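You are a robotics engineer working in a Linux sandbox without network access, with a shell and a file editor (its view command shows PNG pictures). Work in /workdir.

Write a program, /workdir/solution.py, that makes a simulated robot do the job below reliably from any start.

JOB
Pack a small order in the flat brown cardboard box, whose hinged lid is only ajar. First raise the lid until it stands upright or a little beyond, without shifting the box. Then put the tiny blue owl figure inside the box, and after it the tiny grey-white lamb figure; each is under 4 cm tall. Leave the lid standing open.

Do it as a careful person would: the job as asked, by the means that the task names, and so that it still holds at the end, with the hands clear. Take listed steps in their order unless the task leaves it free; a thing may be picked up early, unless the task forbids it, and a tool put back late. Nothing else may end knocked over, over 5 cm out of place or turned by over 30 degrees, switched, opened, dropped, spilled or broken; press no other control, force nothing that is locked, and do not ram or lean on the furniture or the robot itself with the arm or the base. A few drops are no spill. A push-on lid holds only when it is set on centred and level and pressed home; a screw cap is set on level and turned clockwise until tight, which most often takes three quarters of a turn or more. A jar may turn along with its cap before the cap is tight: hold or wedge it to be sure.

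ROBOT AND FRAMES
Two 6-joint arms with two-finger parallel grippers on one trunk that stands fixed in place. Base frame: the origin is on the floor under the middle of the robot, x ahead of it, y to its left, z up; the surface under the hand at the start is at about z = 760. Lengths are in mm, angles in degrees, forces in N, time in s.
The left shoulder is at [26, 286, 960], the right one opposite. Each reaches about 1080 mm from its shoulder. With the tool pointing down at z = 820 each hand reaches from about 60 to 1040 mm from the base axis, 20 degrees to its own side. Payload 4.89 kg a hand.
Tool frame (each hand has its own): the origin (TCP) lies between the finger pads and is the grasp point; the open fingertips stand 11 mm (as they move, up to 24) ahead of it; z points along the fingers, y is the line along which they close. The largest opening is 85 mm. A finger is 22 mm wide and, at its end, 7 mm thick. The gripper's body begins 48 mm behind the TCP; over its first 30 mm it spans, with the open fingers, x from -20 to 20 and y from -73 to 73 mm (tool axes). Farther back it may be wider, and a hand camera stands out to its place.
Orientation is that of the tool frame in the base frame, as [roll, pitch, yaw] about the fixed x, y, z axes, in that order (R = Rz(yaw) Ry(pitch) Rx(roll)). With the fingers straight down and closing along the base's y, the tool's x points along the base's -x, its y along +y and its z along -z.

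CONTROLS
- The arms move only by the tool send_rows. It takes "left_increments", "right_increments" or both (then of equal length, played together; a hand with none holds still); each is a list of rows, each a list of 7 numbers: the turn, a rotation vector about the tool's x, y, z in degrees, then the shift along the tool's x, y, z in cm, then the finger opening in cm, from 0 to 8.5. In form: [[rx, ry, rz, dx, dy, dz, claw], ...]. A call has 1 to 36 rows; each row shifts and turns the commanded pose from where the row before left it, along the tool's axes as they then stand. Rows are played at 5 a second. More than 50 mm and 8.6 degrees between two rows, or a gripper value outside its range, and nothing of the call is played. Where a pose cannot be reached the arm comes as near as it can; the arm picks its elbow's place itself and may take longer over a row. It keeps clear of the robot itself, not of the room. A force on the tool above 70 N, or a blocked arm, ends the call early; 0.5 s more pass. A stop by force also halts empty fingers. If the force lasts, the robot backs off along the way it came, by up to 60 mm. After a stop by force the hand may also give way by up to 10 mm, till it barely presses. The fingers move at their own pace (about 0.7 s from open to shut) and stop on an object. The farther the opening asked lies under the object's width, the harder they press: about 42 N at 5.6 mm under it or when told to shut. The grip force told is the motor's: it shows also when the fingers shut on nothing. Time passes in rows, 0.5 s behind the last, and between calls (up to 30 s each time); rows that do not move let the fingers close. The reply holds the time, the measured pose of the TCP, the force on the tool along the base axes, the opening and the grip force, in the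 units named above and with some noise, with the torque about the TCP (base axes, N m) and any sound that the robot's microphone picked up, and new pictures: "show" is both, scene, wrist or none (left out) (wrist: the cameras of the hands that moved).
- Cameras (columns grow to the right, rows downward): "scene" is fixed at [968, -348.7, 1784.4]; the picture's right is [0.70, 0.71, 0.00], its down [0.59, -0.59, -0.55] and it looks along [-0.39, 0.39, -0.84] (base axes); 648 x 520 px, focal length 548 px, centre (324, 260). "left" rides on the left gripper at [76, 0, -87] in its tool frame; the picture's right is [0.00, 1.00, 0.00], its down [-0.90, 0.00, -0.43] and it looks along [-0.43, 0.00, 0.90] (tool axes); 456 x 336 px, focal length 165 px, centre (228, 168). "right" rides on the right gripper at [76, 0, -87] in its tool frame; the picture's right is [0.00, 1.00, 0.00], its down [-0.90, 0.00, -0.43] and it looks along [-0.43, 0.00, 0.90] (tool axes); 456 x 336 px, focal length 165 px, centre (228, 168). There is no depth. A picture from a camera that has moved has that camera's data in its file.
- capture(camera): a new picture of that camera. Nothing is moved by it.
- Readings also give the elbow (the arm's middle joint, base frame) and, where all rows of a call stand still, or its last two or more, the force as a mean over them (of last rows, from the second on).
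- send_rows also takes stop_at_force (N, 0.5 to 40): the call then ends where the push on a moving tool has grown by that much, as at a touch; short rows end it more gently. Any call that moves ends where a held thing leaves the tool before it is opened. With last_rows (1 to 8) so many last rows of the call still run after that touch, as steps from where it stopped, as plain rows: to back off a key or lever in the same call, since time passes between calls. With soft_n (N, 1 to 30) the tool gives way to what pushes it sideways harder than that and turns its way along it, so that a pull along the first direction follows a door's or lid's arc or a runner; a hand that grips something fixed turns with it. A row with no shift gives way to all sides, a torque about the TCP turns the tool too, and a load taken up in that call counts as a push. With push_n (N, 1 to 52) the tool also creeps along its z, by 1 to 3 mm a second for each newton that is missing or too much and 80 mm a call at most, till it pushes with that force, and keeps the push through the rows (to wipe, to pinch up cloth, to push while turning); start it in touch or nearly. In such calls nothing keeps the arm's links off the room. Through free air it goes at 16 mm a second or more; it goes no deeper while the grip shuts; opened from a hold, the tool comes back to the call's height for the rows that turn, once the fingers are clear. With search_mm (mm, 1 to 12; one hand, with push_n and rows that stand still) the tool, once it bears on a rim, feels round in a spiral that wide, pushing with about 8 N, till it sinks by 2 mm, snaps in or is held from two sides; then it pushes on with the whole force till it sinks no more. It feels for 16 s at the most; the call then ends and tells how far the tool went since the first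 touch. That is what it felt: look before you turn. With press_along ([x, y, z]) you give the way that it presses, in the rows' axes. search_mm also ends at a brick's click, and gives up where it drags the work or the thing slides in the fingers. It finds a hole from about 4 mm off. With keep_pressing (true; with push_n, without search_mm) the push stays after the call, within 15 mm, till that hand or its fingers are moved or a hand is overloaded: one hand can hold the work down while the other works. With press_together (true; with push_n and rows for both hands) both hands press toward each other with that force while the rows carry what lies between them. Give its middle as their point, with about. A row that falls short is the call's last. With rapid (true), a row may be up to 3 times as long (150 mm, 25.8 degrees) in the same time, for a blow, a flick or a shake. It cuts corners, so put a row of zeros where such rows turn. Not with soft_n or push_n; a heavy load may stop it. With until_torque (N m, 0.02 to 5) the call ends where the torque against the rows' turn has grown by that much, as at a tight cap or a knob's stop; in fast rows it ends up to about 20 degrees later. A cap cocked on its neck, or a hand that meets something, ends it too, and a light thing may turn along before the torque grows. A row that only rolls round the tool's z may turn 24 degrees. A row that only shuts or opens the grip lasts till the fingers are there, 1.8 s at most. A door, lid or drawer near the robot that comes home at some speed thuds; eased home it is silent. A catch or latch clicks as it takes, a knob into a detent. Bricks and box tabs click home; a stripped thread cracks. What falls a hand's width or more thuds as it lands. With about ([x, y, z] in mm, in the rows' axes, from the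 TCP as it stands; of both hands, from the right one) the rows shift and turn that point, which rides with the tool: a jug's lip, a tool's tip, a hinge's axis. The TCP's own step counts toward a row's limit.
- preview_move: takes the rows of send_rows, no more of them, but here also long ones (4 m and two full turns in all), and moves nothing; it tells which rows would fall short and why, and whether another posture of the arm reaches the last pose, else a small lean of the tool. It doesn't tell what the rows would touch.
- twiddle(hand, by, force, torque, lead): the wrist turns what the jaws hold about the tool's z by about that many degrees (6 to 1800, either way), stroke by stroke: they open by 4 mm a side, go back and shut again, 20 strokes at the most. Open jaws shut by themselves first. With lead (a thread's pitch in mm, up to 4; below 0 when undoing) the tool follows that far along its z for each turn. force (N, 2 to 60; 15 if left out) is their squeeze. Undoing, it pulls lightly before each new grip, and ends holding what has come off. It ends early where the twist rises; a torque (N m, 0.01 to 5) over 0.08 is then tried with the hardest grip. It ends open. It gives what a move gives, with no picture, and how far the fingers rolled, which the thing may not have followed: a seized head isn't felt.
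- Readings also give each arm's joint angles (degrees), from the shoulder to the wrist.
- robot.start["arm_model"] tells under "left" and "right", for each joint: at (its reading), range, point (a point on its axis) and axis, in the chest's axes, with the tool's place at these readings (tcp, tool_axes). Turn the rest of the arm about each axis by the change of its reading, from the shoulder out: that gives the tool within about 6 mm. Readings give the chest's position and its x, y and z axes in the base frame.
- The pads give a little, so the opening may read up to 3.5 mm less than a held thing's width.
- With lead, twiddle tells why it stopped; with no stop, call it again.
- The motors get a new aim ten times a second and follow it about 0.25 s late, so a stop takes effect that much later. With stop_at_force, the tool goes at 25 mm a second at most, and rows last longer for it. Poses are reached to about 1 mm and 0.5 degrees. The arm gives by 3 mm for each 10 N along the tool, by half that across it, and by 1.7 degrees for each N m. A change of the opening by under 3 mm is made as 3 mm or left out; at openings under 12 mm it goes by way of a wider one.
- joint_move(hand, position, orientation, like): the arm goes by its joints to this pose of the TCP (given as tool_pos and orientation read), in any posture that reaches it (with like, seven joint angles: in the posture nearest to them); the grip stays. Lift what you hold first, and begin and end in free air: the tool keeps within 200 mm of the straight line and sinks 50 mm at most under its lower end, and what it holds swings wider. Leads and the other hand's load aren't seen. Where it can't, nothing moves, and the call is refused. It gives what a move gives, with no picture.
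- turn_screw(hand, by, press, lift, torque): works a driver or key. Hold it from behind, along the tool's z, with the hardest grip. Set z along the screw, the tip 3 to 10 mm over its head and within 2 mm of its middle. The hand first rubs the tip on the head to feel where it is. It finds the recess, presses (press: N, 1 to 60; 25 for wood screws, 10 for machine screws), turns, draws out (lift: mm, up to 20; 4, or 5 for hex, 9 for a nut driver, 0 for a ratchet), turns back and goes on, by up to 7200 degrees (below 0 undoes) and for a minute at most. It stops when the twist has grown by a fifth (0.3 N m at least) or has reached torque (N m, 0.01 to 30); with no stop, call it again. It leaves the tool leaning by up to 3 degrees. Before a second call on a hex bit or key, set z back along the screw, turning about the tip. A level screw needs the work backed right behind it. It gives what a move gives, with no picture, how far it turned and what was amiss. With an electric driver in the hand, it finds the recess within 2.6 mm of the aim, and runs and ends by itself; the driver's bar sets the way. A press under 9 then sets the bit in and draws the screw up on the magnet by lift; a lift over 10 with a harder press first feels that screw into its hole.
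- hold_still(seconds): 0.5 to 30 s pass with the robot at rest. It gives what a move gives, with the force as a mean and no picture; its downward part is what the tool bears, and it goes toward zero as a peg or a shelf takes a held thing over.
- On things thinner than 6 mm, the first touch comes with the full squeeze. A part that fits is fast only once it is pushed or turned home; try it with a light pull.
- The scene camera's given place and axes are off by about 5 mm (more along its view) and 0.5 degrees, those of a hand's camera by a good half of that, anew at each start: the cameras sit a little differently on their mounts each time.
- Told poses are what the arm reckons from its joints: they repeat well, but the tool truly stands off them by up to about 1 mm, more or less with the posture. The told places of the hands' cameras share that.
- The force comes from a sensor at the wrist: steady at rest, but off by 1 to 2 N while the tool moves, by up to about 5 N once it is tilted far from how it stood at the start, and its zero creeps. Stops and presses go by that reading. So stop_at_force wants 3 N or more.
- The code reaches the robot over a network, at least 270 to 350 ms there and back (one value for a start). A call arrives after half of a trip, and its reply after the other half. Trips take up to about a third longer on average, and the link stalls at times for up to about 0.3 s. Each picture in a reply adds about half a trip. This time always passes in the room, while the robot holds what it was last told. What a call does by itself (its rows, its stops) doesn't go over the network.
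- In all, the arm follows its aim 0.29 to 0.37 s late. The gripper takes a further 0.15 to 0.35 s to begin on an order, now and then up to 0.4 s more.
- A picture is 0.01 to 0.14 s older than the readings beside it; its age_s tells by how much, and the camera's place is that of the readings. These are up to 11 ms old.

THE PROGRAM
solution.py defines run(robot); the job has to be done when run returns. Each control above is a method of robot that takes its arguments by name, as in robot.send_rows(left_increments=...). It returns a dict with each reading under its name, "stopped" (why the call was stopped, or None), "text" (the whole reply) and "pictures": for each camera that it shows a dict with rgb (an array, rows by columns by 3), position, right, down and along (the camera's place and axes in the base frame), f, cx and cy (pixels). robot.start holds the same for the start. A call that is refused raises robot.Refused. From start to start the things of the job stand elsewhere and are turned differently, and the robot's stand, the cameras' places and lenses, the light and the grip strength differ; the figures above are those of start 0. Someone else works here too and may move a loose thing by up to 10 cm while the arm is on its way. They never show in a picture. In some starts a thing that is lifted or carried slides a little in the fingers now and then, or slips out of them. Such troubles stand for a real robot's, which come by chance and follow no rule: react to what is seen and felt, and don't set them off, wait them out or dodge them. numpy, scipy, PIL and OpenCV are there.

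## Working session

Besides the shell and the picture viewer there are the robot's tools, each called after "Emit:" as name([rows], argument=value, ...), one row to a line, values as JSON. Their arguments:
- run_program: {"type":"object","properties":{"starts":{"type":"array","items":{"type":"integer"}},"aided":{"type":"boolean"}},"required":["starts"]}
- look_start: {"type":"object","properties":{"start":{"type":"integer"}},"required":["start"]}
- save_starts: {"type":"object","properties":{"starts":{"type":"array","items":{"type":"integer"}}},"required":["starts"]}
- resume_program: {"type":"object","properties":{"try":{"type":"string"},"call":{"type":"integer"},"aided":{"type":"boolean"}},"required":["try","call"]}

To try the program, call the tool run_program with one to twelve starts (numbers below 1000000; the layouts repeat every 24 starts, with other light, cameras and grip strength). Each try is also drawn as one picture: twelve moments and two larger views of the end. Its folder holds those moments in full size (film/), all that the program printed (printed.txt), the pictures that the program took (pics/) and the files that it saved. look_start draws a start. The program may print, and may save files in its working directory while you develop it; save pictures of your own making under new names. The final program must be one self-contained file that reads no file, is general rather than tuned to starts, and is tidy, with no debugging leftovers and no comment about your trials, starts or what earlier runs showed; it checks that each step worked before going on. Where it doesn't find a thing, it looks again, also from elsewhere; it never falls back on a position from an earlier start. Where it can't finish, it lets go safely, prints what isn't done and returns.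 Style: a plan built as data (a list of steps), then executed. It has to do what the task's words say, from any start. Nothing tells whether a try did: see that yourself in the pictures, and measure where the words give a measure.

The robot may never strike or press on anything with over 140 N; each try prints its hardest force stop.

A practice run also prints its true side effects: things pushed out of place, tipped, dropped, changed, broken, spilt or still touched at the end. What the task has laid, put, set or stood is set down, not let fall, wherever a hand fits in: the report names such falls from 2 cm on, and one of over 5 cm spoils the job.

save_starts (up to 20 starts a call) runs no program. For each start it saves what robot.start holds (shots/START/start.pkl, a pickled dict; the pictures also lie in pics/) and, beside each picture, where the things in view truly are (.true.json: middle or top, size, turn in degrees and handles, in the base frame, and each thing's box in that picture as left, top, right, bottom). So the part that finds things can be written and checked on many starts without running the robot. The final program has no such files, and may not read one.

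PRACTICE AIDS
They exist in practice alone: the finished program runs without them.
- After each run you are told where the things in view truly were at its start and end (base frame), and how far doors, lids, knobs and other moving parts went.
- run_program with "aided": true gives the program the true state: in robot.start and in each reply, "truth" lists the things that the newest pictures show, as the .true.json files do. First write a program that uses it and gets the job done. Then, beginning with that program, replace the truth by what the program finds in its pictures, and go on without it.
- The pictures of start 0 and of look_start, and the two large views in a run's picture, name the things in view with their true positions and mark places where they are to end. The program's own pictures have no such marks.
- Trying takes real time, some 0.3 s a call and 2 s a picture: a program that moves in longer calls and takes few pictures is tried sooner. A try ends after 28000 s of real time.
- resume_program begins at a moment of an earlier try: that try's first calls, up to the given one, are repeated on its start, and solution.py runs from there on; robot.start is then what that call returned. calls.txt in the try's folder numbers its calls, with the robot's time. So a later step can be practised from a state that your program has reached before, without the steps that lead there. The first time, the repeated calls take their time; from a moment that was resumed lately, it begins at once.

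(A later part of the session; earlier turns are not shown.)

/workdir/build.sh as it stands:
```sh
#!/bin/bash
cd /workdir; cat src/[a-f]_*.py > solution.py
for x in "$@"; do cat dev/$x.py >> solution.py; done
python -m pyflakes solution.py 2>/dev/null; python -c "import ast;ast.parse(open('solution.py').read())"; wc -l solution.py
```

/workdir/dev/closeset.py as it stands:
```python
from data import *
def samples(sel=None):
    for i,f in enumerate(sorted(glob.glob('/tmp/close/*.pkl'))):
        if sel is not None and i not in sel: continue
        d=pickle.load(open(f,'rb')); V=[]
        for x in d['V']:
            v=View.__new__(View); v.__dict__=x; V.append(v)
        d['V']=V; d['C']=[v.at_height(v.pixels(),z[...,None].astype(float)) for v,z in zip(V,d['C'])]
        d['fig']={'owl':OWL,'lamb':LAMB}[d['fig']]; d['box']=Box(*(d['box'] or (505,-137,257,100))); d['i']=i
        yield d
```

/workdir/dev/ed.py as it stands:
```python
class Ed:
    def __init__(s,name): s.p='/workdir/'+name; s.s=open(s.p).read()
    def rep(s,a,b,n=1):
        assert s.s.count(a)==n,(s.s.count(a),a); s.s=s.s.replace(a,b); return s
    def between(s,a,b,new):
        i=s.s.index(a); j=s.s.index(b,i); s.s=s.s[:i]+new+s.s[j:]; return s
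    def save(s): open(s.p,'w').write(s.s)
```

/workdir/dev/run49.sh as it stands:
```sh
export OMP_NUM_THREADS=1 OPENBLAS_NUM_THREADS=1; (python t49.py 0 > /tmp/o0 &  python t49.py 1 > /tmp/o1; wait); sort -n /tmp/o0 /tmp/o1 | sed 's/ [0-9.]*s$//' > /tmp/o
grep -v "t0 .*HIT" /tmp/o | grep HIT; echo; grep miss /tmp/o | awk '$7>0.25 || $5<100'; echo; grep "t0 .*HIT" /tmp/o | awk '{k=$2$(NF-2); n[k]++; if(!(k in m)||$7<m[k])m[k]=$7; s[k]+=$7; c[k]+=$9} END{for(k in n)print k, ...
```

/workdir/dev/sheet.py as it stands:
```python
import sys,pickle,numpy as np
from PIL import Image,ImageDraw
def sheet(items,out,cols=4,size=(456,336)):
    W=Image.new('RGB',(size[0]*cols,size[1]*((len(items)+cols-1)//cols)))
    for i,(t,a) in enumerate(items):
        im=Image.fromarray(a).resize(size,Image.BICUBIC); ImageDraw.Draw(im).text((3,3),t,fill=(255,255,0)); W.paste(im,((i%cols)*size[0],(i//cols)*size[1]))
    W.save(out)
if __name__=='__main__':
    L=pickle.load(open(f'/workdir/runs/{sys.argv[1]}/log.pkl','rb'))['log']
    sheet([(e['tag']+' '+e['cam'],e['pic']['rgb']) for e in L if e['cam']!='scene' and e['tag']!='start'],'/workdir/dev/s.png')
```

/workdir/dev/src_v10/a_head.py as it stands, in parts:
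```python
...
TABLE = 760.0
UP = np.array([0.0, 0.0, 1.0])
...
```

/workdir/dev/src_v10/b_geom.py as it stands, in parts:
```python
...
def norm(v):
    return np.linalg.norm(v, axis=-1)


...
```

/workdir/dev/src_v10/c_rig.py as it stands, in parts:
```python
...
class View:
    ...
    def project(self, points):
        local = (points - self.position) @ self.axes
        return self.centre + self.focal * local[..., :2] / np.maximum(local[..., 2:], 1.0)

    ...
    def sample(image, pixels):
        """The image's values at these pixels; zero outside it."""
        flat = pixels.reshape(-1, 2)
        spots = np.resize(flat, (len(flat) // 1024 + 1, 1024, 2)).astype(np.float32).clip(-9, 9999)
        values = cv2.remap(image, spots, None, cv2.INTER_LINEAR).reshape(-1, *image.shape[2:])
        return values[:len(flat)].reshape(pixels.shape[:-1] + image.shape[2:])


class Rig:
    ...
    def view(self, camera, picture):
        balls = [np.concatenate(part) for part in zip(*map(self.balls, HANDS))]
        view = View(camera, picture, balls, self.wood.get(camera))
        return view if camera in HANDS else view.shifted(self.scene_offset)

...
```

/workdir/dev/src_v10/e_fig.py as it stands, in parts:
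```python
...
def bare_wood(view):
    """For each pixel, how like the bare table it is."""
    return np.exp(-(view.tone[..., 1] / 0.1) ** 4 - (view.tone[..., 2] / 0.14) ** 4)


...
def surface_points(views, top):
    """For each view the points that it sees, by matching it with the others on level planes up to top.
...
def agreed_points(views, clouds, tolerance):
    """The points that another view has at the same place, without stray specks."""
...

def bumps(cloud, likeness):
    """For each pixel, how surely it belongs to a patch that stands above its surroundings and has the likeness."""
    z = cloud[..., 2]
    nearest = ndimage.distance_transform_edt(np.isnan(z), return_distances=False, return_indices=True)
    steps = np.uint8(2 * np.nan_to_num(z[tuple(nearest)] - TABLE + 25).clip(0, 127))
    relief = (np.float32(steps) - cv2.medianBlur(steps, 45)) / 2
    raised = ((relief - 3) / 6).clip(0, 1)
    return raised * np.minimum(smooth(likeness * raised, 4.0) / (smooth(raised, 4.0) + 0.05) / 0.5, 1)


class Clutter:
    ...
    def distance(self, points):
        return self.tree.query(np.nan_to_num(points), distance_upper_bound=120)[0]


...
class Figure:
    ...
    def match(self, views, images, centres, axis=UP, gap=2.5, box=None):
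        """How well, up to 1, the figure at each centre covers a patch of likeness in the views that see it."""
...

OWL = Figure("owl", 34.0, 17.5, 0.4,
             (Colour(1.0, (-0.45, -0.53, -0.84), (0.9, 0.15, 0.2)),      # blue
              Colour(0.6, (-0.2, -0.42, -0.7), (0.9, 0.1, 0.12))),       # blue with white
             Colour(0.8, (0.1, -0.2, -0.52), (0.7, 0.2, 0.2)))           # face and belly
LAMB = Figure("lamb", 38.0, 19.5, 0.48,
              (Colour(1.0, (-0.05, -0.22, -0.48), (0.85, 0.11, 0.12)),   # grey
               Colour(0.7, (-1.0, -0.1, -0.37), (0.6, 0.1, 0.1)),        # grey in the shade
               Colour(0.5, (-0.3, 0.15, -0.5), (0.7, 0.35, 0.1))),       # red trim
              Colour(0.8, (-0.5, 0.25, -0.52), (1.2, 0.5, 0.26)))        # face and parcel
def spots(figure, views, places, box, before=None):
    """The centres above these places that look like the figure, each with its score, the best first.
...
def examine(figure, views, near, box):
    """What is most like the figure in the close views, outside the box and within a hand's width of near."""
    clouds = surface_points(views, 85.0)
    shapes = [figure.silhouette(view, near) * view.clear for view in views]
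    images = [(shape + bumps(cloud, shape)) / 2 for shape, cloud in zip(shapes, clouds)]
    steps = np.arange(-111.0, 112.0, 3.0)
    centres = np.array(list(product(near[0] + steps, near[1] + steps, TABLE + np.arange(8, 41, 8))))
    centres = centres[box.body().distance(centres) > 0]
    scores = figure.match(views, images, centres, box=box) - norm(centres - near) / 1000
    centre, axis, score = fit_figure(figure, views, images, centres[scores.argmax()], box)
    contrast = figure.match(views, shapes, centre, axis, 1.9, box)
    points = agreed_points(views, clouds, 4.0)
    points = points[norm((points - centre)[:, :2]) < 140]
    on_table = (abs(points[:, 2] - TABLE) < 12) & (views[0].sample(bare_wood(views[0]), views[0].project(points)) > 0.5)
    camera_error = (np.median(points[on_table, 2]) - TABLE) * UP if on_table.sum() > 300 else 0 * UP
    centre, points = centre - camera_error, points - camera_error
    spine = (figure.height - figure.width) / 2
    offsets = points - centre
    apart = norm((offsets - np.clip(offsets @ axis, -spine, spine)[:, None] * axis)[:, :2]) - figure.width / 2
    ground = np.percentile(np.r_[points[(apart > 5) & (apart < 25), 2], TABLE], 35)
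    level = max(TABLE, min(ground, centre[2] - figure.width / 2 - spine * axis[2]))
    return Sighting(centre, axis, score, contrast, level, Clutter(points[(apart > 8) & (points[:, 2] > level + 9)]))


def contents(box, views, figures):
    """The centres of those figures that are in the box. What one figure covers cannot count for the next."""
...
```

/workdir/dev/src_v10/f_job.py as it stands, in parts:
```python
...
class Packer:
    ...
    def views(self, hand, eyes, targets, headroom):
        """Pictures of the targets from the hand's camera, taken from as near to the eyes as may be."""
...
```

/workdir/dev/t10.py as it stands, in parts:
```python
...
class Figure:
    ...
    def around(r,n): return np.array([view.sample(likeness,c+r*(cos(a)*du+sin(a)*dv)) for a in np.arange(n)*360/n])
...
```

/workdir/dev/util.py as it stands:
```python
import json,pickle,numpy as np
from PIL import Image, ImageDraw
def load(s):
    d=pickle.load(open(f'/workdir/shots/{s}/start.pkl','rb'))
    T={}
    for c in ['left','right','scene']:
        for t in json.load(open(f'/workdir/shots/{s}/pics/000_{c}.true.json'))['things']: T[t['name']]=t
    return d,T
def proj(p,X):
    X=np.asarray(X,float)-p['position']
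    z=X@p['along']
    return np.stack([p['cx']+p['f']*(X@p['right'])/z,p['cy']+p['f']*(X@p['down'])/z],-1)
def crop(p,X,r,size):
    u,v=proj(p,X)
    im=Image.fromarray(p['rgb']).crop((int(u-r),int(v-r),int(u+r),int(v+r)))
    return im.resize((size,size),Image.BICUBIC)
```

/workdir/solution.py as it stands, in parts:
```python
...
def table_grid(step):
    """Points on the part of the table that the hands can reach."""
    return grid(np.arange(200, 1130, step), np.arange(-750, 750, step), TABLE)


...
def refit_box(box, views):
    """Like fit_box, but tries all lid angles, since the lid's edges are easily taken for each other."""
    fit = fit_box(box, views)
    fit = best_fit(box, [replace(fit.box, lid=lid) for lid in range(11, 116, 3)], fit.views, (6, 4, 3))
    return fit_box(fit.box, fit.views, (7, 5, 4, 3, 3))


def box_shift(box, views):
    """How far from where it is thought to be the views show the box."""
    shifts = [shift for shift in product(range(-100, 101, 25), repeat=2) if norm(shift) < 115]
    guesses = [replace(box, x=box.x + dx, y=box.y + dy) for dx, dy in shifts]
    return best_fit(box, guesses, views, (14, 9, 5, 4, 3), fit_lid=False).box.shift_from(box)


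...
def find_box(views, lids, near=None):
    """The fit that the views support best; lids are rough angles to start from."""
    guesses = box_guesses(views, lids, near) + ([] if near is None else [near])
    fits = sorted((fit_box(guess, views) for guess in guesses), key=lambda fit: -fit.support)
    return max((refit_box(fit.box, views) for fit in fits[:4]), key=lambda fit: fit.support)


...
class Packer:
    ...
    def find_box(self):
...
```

```bash
cd /workdir/dev; cat > t61.py <<'E'
from closeset import *
import data
_fit=data.fit_figure; F=[]
def ff(*a,**k):
    o=_fit(*a,**k); F.append(o); return o
data.fit_figure=ff
part=int(sys.argv[1]); out=[]
for d in samples(range(part,2000,2)):
    t=np.array(d['T']['centre'],float)
    if norm((t-d['near'])[:2])>60: continue
    data.surface_points=lambda v,t: d['C']; F.clear()
    s=data.examine(d['fig'],d['V'],d['near'],d['box'])
    if norm((s.centre-t)[:2])>20: continue
    V=d['V']; P=agreed_points(V,d['C'],4.0)
    on=(abs(P[:,2]-TABLE)<12)&(V[0].sample(bare_wood(V[0]),V[0].project(P))>0.5)
    r=norm((P-t)[:,:2]); W=P[on][np.argsort(r[on])]
    out.append(dict(i=d['i'],run=d['run'],fig=d['fig'].name,tilt=d['T']['tilt'],t=t,raw=F[-1][0],c=s.centre,axis=s.axis,level=s.level,score=s.score,contrast=s.contrast,W=W[::5],P=P[r<45],cam=V[0].camera))
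pickle.dump(out,open(f'/tmp/t61_{part}.pkl','wb'))
E
export OMP_NUM_THREADS=1 OPENBLAS_NUM_THREADS=1; time (python t61.py 0 & python t61.py 1; wait)
cat > t62.py <<'E'
from data import *
D=sorted(sum([pickle.load(open(f'/tmp/t61_{k}.pkl','rb')) for k in (0,1)],[]),key=lambda d:d['i'])
for d in D:
    if d['tilt']<20: continue
    W=d['W']; r=norm((W-d['t'])[:,:2]); rad={'owl':8.3,'lamb':9.3}[d['fig']]
    print(d['i'],d['run'][-2:],d['cam'][0],d['fig'],'tz',int(d['t'][2]),'raw %+.1f'%(d['raw'][2]-d['t'][2]),'cor %+.1f'%(d['c'][2]-d['t'][2]),'lev %+.1f'%(d['level']-d['t'][2]+rad),'n140',5*(r<140).sum(),'all',5*len(W),'near %+.1f all %+.1f'%(np.median(W[:400,2])-760,np.median(W[:,2])-760) if len(W) else '','sc %.2f %.2f'%(d['score'],d['contrast']),'U' if d['axis'][2] else '')
for f in('owl','lamb'):
    e=np.array([d['c']-d['t'] for d in D if d['tilt']<20 and d['fig']==f]); print(f,len(e),e.mean(0).round(1),e.std(0).round(1))
E
python t62.py
```

```text
0 62 l owl tz 783 raw -2.8 cor -0.4 lev -1.6 n140 14830 all 55895 near -0.5 all -2.3 sc 0.66 0.31 
31 49 r lamb tz 769 raw +5.5 cor +8.6 lev +0.3 n140 29985 all 51450 near -1.6 all -3.3 sc 0.73 0.77 
52 58 l owl tz 772 raw +1.8 cor +1.8 lev -1.1 n140 85 all 35465 near +2.7 all -4.7 sc 0.45 0.69 
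59 58 l lamb tz 783 raw -3.1 cor -3.9 lev -4.5 n140 665 all 52915 near -3.2 all -4.8 sc 0.60 0.31 
71 58 l lamb tz 783 raw +1.0 cor +2.0 lev -3.2 n140 2160 all 69825 near -1.9 all -4.1 sc 0.60 0.30 
73 59 l owl tz 777 raw +1.9 cor +3.1 lev +0.0 n140 7065 all 24190 near -0.1 all -1.5 sc 0.67 0.57 
75 59 l owl tz 777 raw +0.3 cor +3.0 lev +1.3 n140 6785 all 32120 near -0.7 all -2.9 sc 0.71 0.61 
78 59 l lamb tz 769 raw +3.1 cor +5.7 lev +0.3 n140 48915 all 99210 near -1.5 all -3.0 sc 0.74 0.74 
80 60 r owl tz 768 raw +6.2 cor +5.1 lev +0.3 n140 32570 all 50380 near +1.6 all +1.1 sc 0.69 0.84 
81 60 r owl tz 768 raw +4.2 cor +2.5 lev +0.3 n140 42575 all 64155 near +3.3 all +1.5 sc 0.77 0.87 
85 63 l owl tz 777 raw +0.5 cor +1.6 lev +1.1 n140 1785 all 17500 near -1.3 all -3.0 sc 0.64 0.39 
86 63 l owl tz 777 raw +1.0 cor +2.2 lev +1.8 n140 3135 all 29380 near -0.4 all -3.3 sc 0.66 0.46 
87 63 l owl tz 776 raw -0.1 cor -0.1 lev -3.2 n140 25 all 28830 near +0.8 all -2.9 sc 0.54 0.59 
88 63 l owl tz 776 raw -0.3 cor -0.3 lev -2.9 n140 25 all 33880 near +2.5 all -3.6 sc 0.64 0.48 
92 64 l owl tz 774 raw +1.6 cor +0.0 lev -0.4 n140 25160 all 66170 near +2.6 all +1.2 sc 0.67 0.55 
93 64 r owl tz 769 raw +8.3 cor +6.2 lev -0.7 n140 26180 all 45010 near +2.3 all +1.1 sc 0.73 0.80 
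94 64 l owl tz 784 raw +4.6 cor +4.6 lev -0.5 n140 5 all 46840 near +3.3 all +1.8 sc 0.70 0.38 
96 65 l owl tz 774 raw -1.9 cor +1.2 lev +0.7 n140 23255 all 61710 near -1.3 all -3.1 sc 0.81 0.69 
97 65 l owl tz 783 raw -0.6 cor +0.4 lev -3.5 n140 2220 all 69450 near -0.8 all -1.3 sc 0.65 0.48 
98 65 l owl tz 781 raw +3.1 cor +0.5 lev -11.0 n140 1250 all 36170 near +1.1 all -0.3 sc 0.73 0.67 
100 65 l lamb tz 769 raw +2.1 cor +5.2 lev +1.0 n140 34190 all 117680 near -2.1 all -2.2 sc 0.78 0.75 
106 65 l lamb tz 769 raw -5.9 cor -3.4 lev +0.3 n140 24225 all 46930 near -3.1 all -2.0 sc 0.55 0.49 
110 66 r owl tz 768 raw +0.5 cor +2.5 lev +0.3 n140 26885 all 54730 near -1.2 all -1.4 sc 0.61 0.61 
112 66 l owl tz 768 raw +3.5 cor +5.0 lev +0.3 n140 48845 all 80145 near +1.9 all -1.7 sc 0.76 0.90 
113 66 l owl tz 775 raw +1.5 cor +3.7 lev +1.4 n140 13630 all 41620 near -1.4 all -1.5 sc 0.74 0.64 
114 66 l owl tz 775 raw -3.0 cor -2.7 lev -3.2 n140 12170 all 83445 near +1.1 all -0.4 sc 0.60 0.33 
116 67 l owl tz 772 raw -4.8 cor -0.4 lev -2.6 n140 2255 all 35035 near -4.5 all -6.0 sc 0.64 0.46 
117 67 l owl tz 768 raw -1.2 cor +5.9 lev +0.3 n140 35070 all 81815 near -5.4 all -7.2 sc 0.52 0.60 
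120 67 l owl tz 769 raw +0.3 cor +7.0 lev -0.7 n140 37425 all 80770 near -3.8 all -6.7 sc 0.68 0.84 
122 67 r lamb tz 770 raw -1.5 cor -4.1 lev -0.7 n140 54070 all 108505 near +4.9 all +2.7 sc 0.55 0.45 U
123 67 r lamb tz 770 raw +3.8 cor +0.9 lev -0.7 n140 54500 all 79240 near +2.9 all +3.0 sc 0.42 0.46 
128 68 l owl tz 769 raw -1.2 cor +1.6 lev -0.6 n140 24135 all 45795 near -2.3 all -2.8 sc 0.74 0.65 
131 68 r owl tz 769 raw +8.6 cor +5.7 lev +4.5 n140 8025 all 28805 near +3.0 all +3.1 sc 0.48 0.78 
136 69 l owl tz 768 raw +4.4 cor +3.4 lev +0.3 n140 29060 all 55635 near +2.0 all +0.7 sc 0.54 0.58 
137 69 l owl tz 768 raw +2.7 cor +1.7 lev +0.3 n140 36830 all 64655 near +1.8 all +0.8 sc 0.58 0.59 
138 69 l owl tz 768 raw +5.8 cor +5.5 lev +0.4 n140 36850 all 64880 near +2.1 all +0.0 sc 0.60 0.80 
139 69 r owl tz 768 raw +4.8 cor +4.1 lev +0.3 n140 33895 all 70805 near +1.2 all +0.7 sc 0.76 0.67 
143 69 l lamb tz 774 raw +3.5 cor +2.8 lev -4.3 n140 29445 all 61055 near +1.0 all +0.2 sc 0.58 0.19 
144 69 r lamb tz 769 raw +5.2 cor +5.3 lev +0.3 n140 51520 all 86690 near +1.6 all +0.0 sc 0.83 0.95 
147 70 l owl tz 770 raw +1.5 cor +4.1 lev -0.9 n140 29485 all 48935 near -2.0 all -2.2 sc 0.78 0.82 
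148 70 l owl tz 774 raw +3.5 cor +6.5 lev +0.5 n140 18765 all 45295 near -2.6 all -2.4 sc 0.72 0.80 
150 70 r lamb tz 769 raw +6.5 cor +7.6 lev +0.3 n140 37010 all 77255 near +2.2 all -1.2 sc 0.81 0.94 
151 70 l lamb tz 770 raw -1.3 cor +0.9 lev -0.2 n140 26375 all 103665 near -1.0 all -1.9 sc 0.79 0.83 
152 70 r lamb tz 772 raw +1.7 cor +3.0 lev -1.5 n140 33210 all 92650 near -0.9 all -1.4 sc 0.78 0.86 
154 71 l owl tz 772 raw +12.8 cor +12.8 lev +7.2 n140 55 all 22605 near +6.6 all +5.4 sc 0.36 0.50 
158 72 l owl tz 772 raw -1.5 cor -3.3 lev -3.7 n140 2180 all 21060 near +2.0 all -1.1 sc 0.51 0.34 
159 72 l owl tz 774 raw +0.7 cor +2.4 lev -3.0 n140 21615 all 30610 near -1.1 all -1.7 sc 0.65 0.49 
160 72 l owl tz 768 raw -0.2 cor +1.7 lev +0.3 n140 36400 all 77140 near -1.4 all -1.7 sc 0.59 0.53 
162 72 l lamb tz 774 raw -1.8 cor +1.3 lev -0.9 n140 18650 all 38660 near -2.5 all -2.8 sc 0.69 0.49 
163 72 l lamb tz 773 raw +1.9 cor +2.3 lev -1.2 n140 2925 all 28480 near +0.5 all -1.3 sc 0.61 0.25 
164 72 r lamb tz 769 raw +6.2 cor +4.3 lev +0.3 n140 22985 all 54625 near +2.8 all +1.7 sc 0.82 0.93 
165 72 r lamb tz 769 raw +8.3 cor +2.1 lev +0.3 n140 39890 all 71305 near +6.7 all +6.2 sc 0.79 0.67 
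owl 37 [-0.4 -0.7  3.9] [2.4 2.1 1.7]
lamb 31 [ 0.3 -0.   4.5] [1.9 2.3 1.5]
real	2m10.567s
user	4m15.524s
sys	0m1.413s
```

```bash
cd /workdir/dev; cat > t63.py <<'E'
import re,glob,numpy as np
for p in sorted(glob.glob('/workdir/runs/01[45]*/dev.txt')):
    last=None
    for l in open(p):
        m=re.match(r'examine \S+ (\[.*?\]) score (\S+)',l)
        if m: last=np.array(eval(m[1]))
        m=re.match(r'fit_figure last_look\S* (\w+) (\[.*?\]) axis (\[.*?\]) (\S+) true (\[.*?\]) tilt (\d+)',l)
        if m and last is not None:
            t=np.array(eval(m[5])); print(p.split('/')[-2][-2:],m[1],m[6],'sight',(last-t).round(0),'last',(np.array(eval(m[2]))-t)[:2].round(0),m[4])
E
python t63.py | tail -32; for r in 69 70 72; do grep -c "^examine" ../runs/015_start$r/dev.txt; tail -1 ../runs/015_start$r/dev.txt; done; grep -h -e "^shut [a-z]* [1-9]" -e "^placing" -e STOP -e stopped ../runs/015_start7[02]/dev.txt | cut -c1-120
```

```text
66 owl 0 sight [ 2. -2.  2.] last [ 1. -1.] 0.87
66 owl 87 sight [-2. -0.  1.] last [-1. -2.] 0.89
66 owl 82 sight [ 5. 10. -1.] last [ 8. 10.] 0.51
66 owl 93 sight [-4. -2.  2.] last [9. 4.] 0.35
67 owl 0 sight [ 1. -0.  1.] last [1. 3.] 0.85
67 owl 85 sight [-1. -4.  1.] last [-4.  2.] 0.79
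67 lamb 0 sight [ 1. -2.  4.] last [ 2. -2.] 0.90
67 lamb 84 sight [-3. -7.  3.] last [-4. -7.] 0.50
68 owl 0 sight [-2. -1.  1.] last [-2. -0.] 0.85
68 owl 0 sight [ 7. -2. -1.] last [ 4. -3.] 0.79
68 owl 85 sight [-4.  0.  1.] last [ 4. 10.] 0.29
69 owl 0 sight [-1.  1.  4.] last [-2.  0.] 0.85
69 owl 88 sight [-3. -0.  6.] last [-4. -0.] 0.87
69 owl 87 sight [-3.  2.  4.] last [-1.  1.] 0.67
69 lamb 0 sight [-1. -1.  6.] last [-1. -1.] 0.86
69 lamb 88 sight [-3. -2.  5.] last [-2.  0.] 0.93
70 owl 0 sight [ 1. -2.  4.] last [0. 0.] 0.80
70 owl 0 sight [ 2. -2.  6.] last [-1.  0.] 0.88
70 owl 97 sight [ 3. -1.  4.] last [ 2. -1.] 0.79
70 owl 94 sight [ 1. -0.  6.] last [-0. -1.] 0.82
70 lamb 0 sight [1. 0. 4.] last [1. 0.] 0.98
70 lamb 87 sight [-1.  1.  8.] last [2. 1.] 0.95
70 lamb 85 sight [ 0. -2.  1.] last [ 1. -0.] 0.87
70 lamb 104 sight [1. 1. 3.] last [-1.  0.] 0.88
70 lamb 88 sight [-0.  1.  7.] last [-1.  4.] 0.79
71 owl 0 sight [-3. -1.  4.] last [ 1. -3.] 0.88
71 owl 93 sight [-3. -1. 11.] last [-2. -2.] 0.79
71 owl 94 sight [-3. -2. 10.] last [-2. -3.] 0.78
72 owl 0 sight [-2. -2.  5.] last [-1. -1.] 0.84
72 lamb 0 sight [ 0. -2.  2.] last [ 1. -2.] 0.93
72 lamb 88 sight [-4. -5.  4.] last [6. 2.] 0.99
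72 lamb 88 sight [ 4. -4.  2.] last [5. 0.] 0.76
12
cpu 174
9
cpu 170
9
cpu 196
placing left tilt 15 az 10.0 [867.8, 30.0, 792.2] -> ([587.0, -180.0, 793.0], 50.0, 15.0) room 14.0
shut left 17.1
placing left tilt 15 az 150.0 [621.6, -17.9, 791.0] -> ([535.0, -186.0, 793.0], 130.0, 15.0) room 16.0
shut left 18.3
placing left tilt 15 az 170.0 [702.4, 19.0, 787.8] -> ([533.0, -185.0, 789.0], 130.0, 15.0) room 15.0
shut left 16.5
placing left tilt 15 az 180.0 [720.3, 53.7, 793.3] -> ([534.0, -185.0, 789.0], 130.0, 15.0) room 15.0
shut left 18.9
placing left tilt 15 az 180.0 [719.9, 53.5, 793.3] -> ([534.0, -185.0, 789.0], 130.0, 15.0) room 15.0
follow carry stopped in row 12 (left hand): the held thing left the tool; the comma short [0.3, -0.7, -0.9] w 0.0
placing left tilt 33 az -40.0 [913.6, -81.2, 791.1] -> ([508.0, -220.0, 793.0], -140.0, 33.0) room 12.0
shut left 20.7
placing left tilt 15 az 30.0 [614.9, -4.6, 787.0] -> ([588.0, -166.0, 789.0], 70.0, 15.0) room 15.0
shut left 20.7
placing left tilt 15 az -170.0 [577.9, 228.0, 787.5] -> ([593.0, -172.0, 789.0], 70.0, 15.0) room 15.0
shut left 19.5
placing left tilt 15 az 180.0 [580.7, 133.3, 788.2] -> ([590.0, -183.0, 789.0], 50.0, 15.0) room 11.0
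shut left 19.2
placing left tilt 15 az 180.0 [579.7, 132.8, 788.2] -> ([590.0, -183.0, 789.0], 50.0, 15.0) room 11.0
follow carry stopped in row 8 (left hand): the held thing left the tool; the comman short [22.7, 198.4, -14.4] w 0.0
placing left tilt 15 az 110.0 [611.6, -25.3, 787.0] -> ([620.0, -192.0, 789.0], 40.0, 15.0) room 9.0
shut left 21.3
placing left tilt 15 az 110.0 [611.3, -24.0, 787.0] -> ([620.0, -192.0, 789.0], 40.0, 15.0) room 9.0
follow carry stopped in row 9 (left hand): the force on the tool changed by as much short [0.2, -0.4, 15.8] w 21.3
placing left tilt 15 az 10.0 [914.0, 80.0, 793.4] -> ([389.0, 7.0, 793.0], 10.0, 15.0) room 17.0
shut left 17.2
placing left tilt 15 az -140.0 [850.1, 167.1, 787.0] -> ([359.0, -40.0, 789.0], -160.0, 15.0) room 15.0
follow pick stopped in row 10 (left hand): the force on the tool changed by as muc short [0.5, -0.7, 6.2] w 49.1
shut left 18.3
placing left tilt 15 az -120.0 [721.3, 114.7, 789.7] -> ([358.0, -45.0, 789.0], -160.0, 15.0) room 15.0
follow pick stopped in row 11 (left hand): the force on the tool changed by as muc short [0.1, -0.1, 2.8] w 49.5
shut left 18.3
placing right tilt 5 az -130.0 [498.9, 285.2, 785.9] -> ([365.0, -47.0, 788.0], -160.0, 5.0) room 19.0
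shut right 19.1
placing right tilt 5 az -130.0 [498.9, 285.2, 785.9] -> ([365.0, -47.0, 788.0], -160.0, 5.0) room 19.0
follow carry stopped in row 15 (right hand): the held thing left the tool; the comm short [0.7, 0.7, 6.7] w 0.0
placing left tilt 33 az 0.0 [972.0, 5.5, 791.2] -> ([404.0, 4.0, 793.0], 30.0, 25.0) room 15.0
shut left 20.3
placing left tilt 15 az 90.0 [741.4, 109.8, 790.9] -> ([400.0, 4.0, 789.0], 30.0, 15.0) room 16.0
shut left 20.7
placing left tilt 15 az -90.0 [882.1, 205.8, 789.5] -> ([397.0, 9.0, 789.0], -60.0, 15.0) room 13.0
shut left 20.7
placing right tilt 15 az 60.0 [863.3, -96.2, 787.0] -> ([380.0, 8.0, 789.0], 110.0, 15.0) room 11.0
follow pick stopped in row 11 (right hand): the force on the tool changed by as mu short [0.1, 0.2, 4.4] w 51.9
shut right 19.5
follow pick stopped in row 5 (right hand): the held thing left the tool; the comma short [-0.1, 0.0, -0.3] w 0.0
placing right tilt 25 az 50.0 [920.8, -27.5, 787.4] -> ([405.0, 5.0, 789.0], 20.0, 25.0) room 13.0
shut right 21.1
placing right tilt 25 az 50.0 [921.7, -25.4, 787.4] -> ([405.0, 5.0, 789.0], 20.0, 25.0) room 13.0
follow carry stopped in row 9 (right hand): the force on the tool changed by as muc short [0.2, -0.7, 15.9] w 20.3
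```

```bash
cd /workdir; python - <<'E'
import sys; sys.path.insert(0,'dev')
from ed import Ed
e=Ed('src/e_fig.py')
e.between("    points = points[norm((points - centre)[:, :2]) < 140]\n","    spine = (figure.height - figure.width) / 2\n","""    camera_error = (table_height(views[0], points, centre) - TABLE) * UP
    centre, points = centre - camera_error, points[norm((points - centre)[:, :2]) < 140] - camera_error
""")
e.rep("""centre[2] - figure.width / 2 - spine * axis[2]))""","""centre[2] - figure.width / 2 - spine * axis[2] - 2))""")
e.rep('''def bumps(cloud, likeness):''','''def table_height(view, points, near):
    """The height at which the points show the bare table, as close to near as it is to be seen."""
    wood = points[(abs(points[:, 2] - TABLE) < 12) & (view.sample(bare_wood(view), view.project(points)) > 0.5)]
    return np.median(wood[np.argsort(norm(wood - near))[:12000], 2]) if len(wood) > 300 else TABLE


def bumps(cloud, likeness):''')
e.save()
E
cd dev; time bash run49.sh | cut -c1-100
```

```text
0 owl t85 off 0 HIT  0.66 col 0.31 [0, -1, 0] 105 lev 772
31 lamb t87 off 2 HIT  0.73 col 0.77 [0, -3, 8] 165 lev 760
52 owl t82 off 2 HIT  0.45 col 0.69 [0, 0, 6] 60 lev 767
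54 lamb t83 off 101 HIT  0.48 col 0.20 [-6, -3, 6] U lev 768
55 lamb t83 off 114 HIT  0.56 col 0.34 [-1, -2, 2] 30 lev 773
56 lamb t83 off 114 HIT  0.39 col 0.28 [-3, -1, 7] 60 lev 774
59 lamb t83 off 25 HIT  0.60 col 0.31 [1, -3, 1] 30 lev 772
68 lamb t83 off 120 HIT  0.59 col 0.21 [4, 2, -5] 15 lev 766
71 lamb t83 off 56 HIT  0.60 col 0.30 [-2, -3, 6] 30 lev 774
73 owl t92 off 16 HIT  0.67 col 0.57 [0, 1, 3] 0 lev 769
75 owl t92 off 59 HIT  0.71 col 0.61 [1, 1, 3] 0 lev 769
76 owl t92 off 118 HIT  0.36 col 0.31 [-7, 8, 15] U lev 768
78 lamb t87 off 5 HIT  0.74 col 0.74 [0, 1, 6] 105 lev 760
80 owl t88 off 3 HIT  0.69 col 0.84 [0, -2, 5] 15 lev 760
81 owl t88 off 5 HIT  0.77 col 0.87 [2, 0, 3] 0 lev 760
84 owl t4 off 11 HIT  0.82 col 0.75 [-2, 2, 1] U lev 764
85 owl t93 off 25 HIT  0.64 col 0.39 [0, 2, 3] 90 lev 769
86 owl t93 off 2 HIT  0.66 col 0.46 [-2, 1, 4] 90 lev 770
87 owl t99 off 22 HIT  0.54 col 0.59 [-3, 1, 2] 105 lev 766
88 owl t94 off 2 HIT  0.64 col 0.48 [0, 0, 2] 105 lev 768
92 owl t100 off 14 HIT  0.67 col 0.55 [-1, 1, 0] 120 lev 763
93 owl t85 off 12 HIT  0.73 col 0.80 [-7, -1, 6] 135 lev 760
94 owl t90 off 16 HIT  0.70 col 0.38 [-4, 5, 3] 120 lev 773
96 owl t94 off 20 HIT  0.81 col 0.69 [3, 0, 1] 135 lev 764
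97 owl t83 off 8 HIT  0.65 col 0.48 [3, 2, 1] 135 lev 771
98 owl t60 off 5 HIT  0.73 col 0.67 [3, 1, 3] 165 lev 764
100 lamb t87 off 1 HIT  0.78 col 0.75 [-2, 1, 5] 15 lev 760
104 lamb t87 off 100 HIT  0.52 col 0.51 [3, 0, 2] 135 lev 760
105 lamb t87 off 98 HIT  0.52 col 0.41 [3, -9, 3] U lev 760
106 lamb t87 off 0 HIT  0.55 col 0.49 [4, -2, -3] 120 lev 760
110 owl t88 off 20 HIT  0.61 col 0.61 [3, -1, 3] 105 lev 760
111 owl t88 off 79 HIT  0.48 col 0.52 [-1, 0, 0] 105 lev 760
112 owl t87 off 5 HIT  0.76 col 0.90 [-4, 0, 5] 30 lev 760
113 owl t82 off 15 HIT  0.74 col 0.64 [-2, 0, 4] 60 lev 768
114 owl t93 off 4 HIT  0.60 col 0.33 [3, -2, -3] 30 lev 762
116 owl t89 off 15 HIT  0.64 col 0.46 [0, -6, 0] 30 lev 761
117 owl t87 off 21 HIT  0.52 col 0.60 [1, -2, 6] 75 lev 760
120 owl t85 off 4 HIT  0.68 col 0.84 [-1, -3, 7] 105 lev 760
122 lamb t84 off 16 HIT  0.55 col 0.45 [4, -15, -4] U lev 760
123 lamb t85 off 15 HIT  0.42 col 0.46 [0, -5, 1] 135 lev 760
124 lamb t85 off 100 HIT  0.45 col 0.55 [0, -5, 1] 135 lev 760
128 owl t97 off 16 HIT  0.74 col 0.65 [5, -4, 2] 30 lev 760
129 owl t97 off 81 HIT  0.66 col 0.49 [3, 1, 8] 30 lev 760
131 owl t85 off 6 HIT  0.48 col 0.78 [-3, 2, 6] 45 lev 764
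132 owl t85 off 111 HIT  0.64 col 0.96 [6, 1, 2] 45 lev 760
136 owl t88 off 32 HIT  0.54 col 0.58 [-4, 1, 3] 15 lev 760
137 owl t88 off 4 HIT  0.58 col 0.59 [-4, 0, 2] 15 lev 760
138 owl t88 off 2 HIT  0.60 col 0.80 [-3, 0, 5] 0 lev 760
139 owl t87 off 9 HIT  0.76 col 0.67 [-3, 2, 4] 120 lev 760
141 lamb t2 off 1 HIT  0.72 col 0.48 [0, 0, 1] U lev 763
142 lamb t93 off 82 HIT  0.56 col 0.26 [-2, 3, 3] 165 lev 762
143 lamb t93 off 3 HIT  0.58 col 0.19 [-3, 1, 3] 0 lev 761
144 lamb t88 off 6 HIT  0.83 col 0.95 [-3, -2, 5] 0 lev 760
147 owl t97 off 2 HIT  0.78 col 0.82 [3, -1, 4] 165 lev 760
148 owl t94 off 3 HIT  0.72 col 0.80 [1, 0, 6] 0 lev 766
150 lamb t87 off 2 HIT  0.81 col 0.94 [-1, 1, 8] 30 lev 760
151 lamb t85 off 1 HIT  0.79 col 0.83 [0, -1, 1] 15 lev 760
152 lamb t104 off 5 HIT  0.78 col 0.86 [1, 1, 3] 0 lev 761
154 owl t93 off 6 HIT  0.36 col 0.50 [-4, -1, 8] 120 lev 766
155 owl t93 off 76 HIT  0.46 col 0.47 [-1, -4, 6] 135 lev 762
158 owl t85 off 20 HIT  0.51 col 0.34 [4, -1, 0] 45 lev 761
159 owl t90 off 4 HIT  0.65 col 0.49 [1, -6, 2] 60 lev 763
160 owl t88 off 4 HIT  0.59 col 0.53 [-1, -5, 2] 45 lev 760
162 lamb t97 off 11 HIT  0.69 col 0.49 [0, -3, 1] 90 lev 764
163 lamb t85 off 9 HIT  0.61 col 0.25 [1, -2, 3] 90 lev 763
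164 lamb t88 off 1 HIT  0.82 col 0.93 [-4, -5, 5] 60 lev 760
165 lamb t88 off 6 HIT  0.79 col 0.67 [3, -4, 2] 45 lev 760

34 lamb t0 off 475 miss 0.32 col 0.69 [720, 487, 762] U lev 760
35 lamb t0 off 324 miss 0.31 col -0.02 [942, 414, 780] 135 lev 761
57 lamb t83 off 319 miss 0.28 col 0.17 [938, 110, 794] 150 lev 766
58 lamb t83 off 329 miss 0.31 col 0.15 [935, 113, 794] 150 lev 765
61 lamb t83 off 340 miss 0.41 col 0.22 [782, 85, 775] 30 lev 764
62 lamb t83 off 149 miss 0.35 col 0.05 [814, 269, 772] 60 lev 761
63 lamb t83 off 138 miss 0.30 col 0.14 [795, 92, 766] U lev 760
69 lamb t83 off 305 miss 0.41 col 0.35 [941, 67, 793] 30 lev 760
102 lamb t87 off 435 miss 0.32 col 0.63 [723, 391, 761] U lev 760
107 lamb t87 off 369 miss 0.38 col 0.19 [811, 225, 777] 75 lev 765
108 lamb t87 off 432 miss 0.29 col 0.16 [934, 66, 796] 150 lev 766
125 lamb t85 off 139 miss 0.32 col 0.24 [794, -7, 766] U lev 760
134 owl t88 off 259 miss 0.28 col 0.36 [738, 270, 778] 165 lev 767

owlU 36 min 0.80 mean 0.852222 col 0.826667
lambU 31 min 0.75 mean 0.871613 col 0.92129
real	2m8.389s
user	4m9.878s
sys	0m0.955s
```

```bash
cd /workdir; sed -i 's/OWL = Figure("owl", 34.0, 17.5, 0.4,/OWL = Figure("owl", 34.0, 17.5, 0.37,/' src/e_fig.py; ./build.sh; awk 'length>120 {print NR": "length}' solution.py; python - <<'E'
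import ast,re,collections
src=open('/workdir/solution.py').read(); t=ast.parse(src)
names=set()
for n in ast.walk(t):
    if isinstance(n,(ast.FunctionDef,ast.ClassDef)): names.add(n.name)
    if isinstance(n,ast.Name) and isinstance(n.ctx,ast.Store): names.add(n.id)
    if isinstance(n,ast.Attribute) and isinstance(n.ctx,ast.Store): names.add(n.attr)
    if isinstance(n,ast.arg): names.add(n.arg)
print([n for n in names if len(re.findall(r'\b'+n+r'\b',src))<2])
print(re.findall(r'.*(?:open\(|truth|pickle|import).*',src))
print(re.findall(r'#.*',src))
E
cd dev; cat > t64.py <<'E'
from closeset import *
d=next(samples([3])); V=d['V']
for v in V: v.tone=np.zeros_like(v.tone)
for F in (OWL,LAMB):
    s=examine(F,V,d['near'],d['box']); print(s.centre,s.score,s.level,s.around.distance(np.zeros((2,3))))
    print(spots(F,V,table_grid(8.),d['box']),spots(F,V[:1],table_grid(8.),d['box'],V[0]))
print(contents(d['box'],V,[OWL,LAMB]), agreed_points(V,surface_points(V,270.),12.).shape)
print(find_box(V,(25,)).support, box_shift(d['box'],V), refit_box(d['box'],V).support)
for v in V: v.clear[:]=0
s=examine(F,V,d['near'],d['box']); print(s.centre,s.score,s.level); print(find_box(V,(25,)).support)
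E
python t64.py
```

```text
1414 solution.py
['__call__']
['from copy import copy', 'from dataclasses import dataclass, replace', 'from itertools import product', 'from typing import Callable', 'import cv2', 'import numpy as np', 'from scipy import ndimage', 'from scipy.sparse.csgraph import dijkstra', 'from scipy.spatial import cKDTree', 'from scipy.spatial.transform import Rotation']
['# ---------------------------------------------------------------- geometry', '# ---------------------------------------------------------------- arms', "# The links' balls: base and upper arm, forearm, wrist.", '# ---------------------------------------------------------------- the robot', '# ---------------------------------------------------------------- seeing the box', "# The edges of a lid that is all but shut are the box's own, and prove nothing.", '# ---------------------------------------------------------------- seeing the clutter', '# ---------------------------------------------------------------- seeing the figures', '# blue', '# blue with white', '# face and belly', '# grey', '# grey in the shade', '# red trim', '# face and parcel', "# ---------------------------------------------------------------- planning the hand's poses", '# What is still in the way with the hand raised is tall enough to block it, and counts for more.', '# ---------------------------------------------------------------- the job', "# Camera places: round the box along its axes; round a figure to the arm's right, ahead and up.", '# The least supports at which the box counts as seen.', '# The box', '# The figures']
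[850. -32. 764.] 0.0 760.0 [inf inf]
[] []
[850. -32. 764.] 0.0 760.0 [inf inf]
[] []
{} (21, 3)
0.0 111.80339887498948 0.0
[850. -32. 764.] 0.0 760.0
0.0
```

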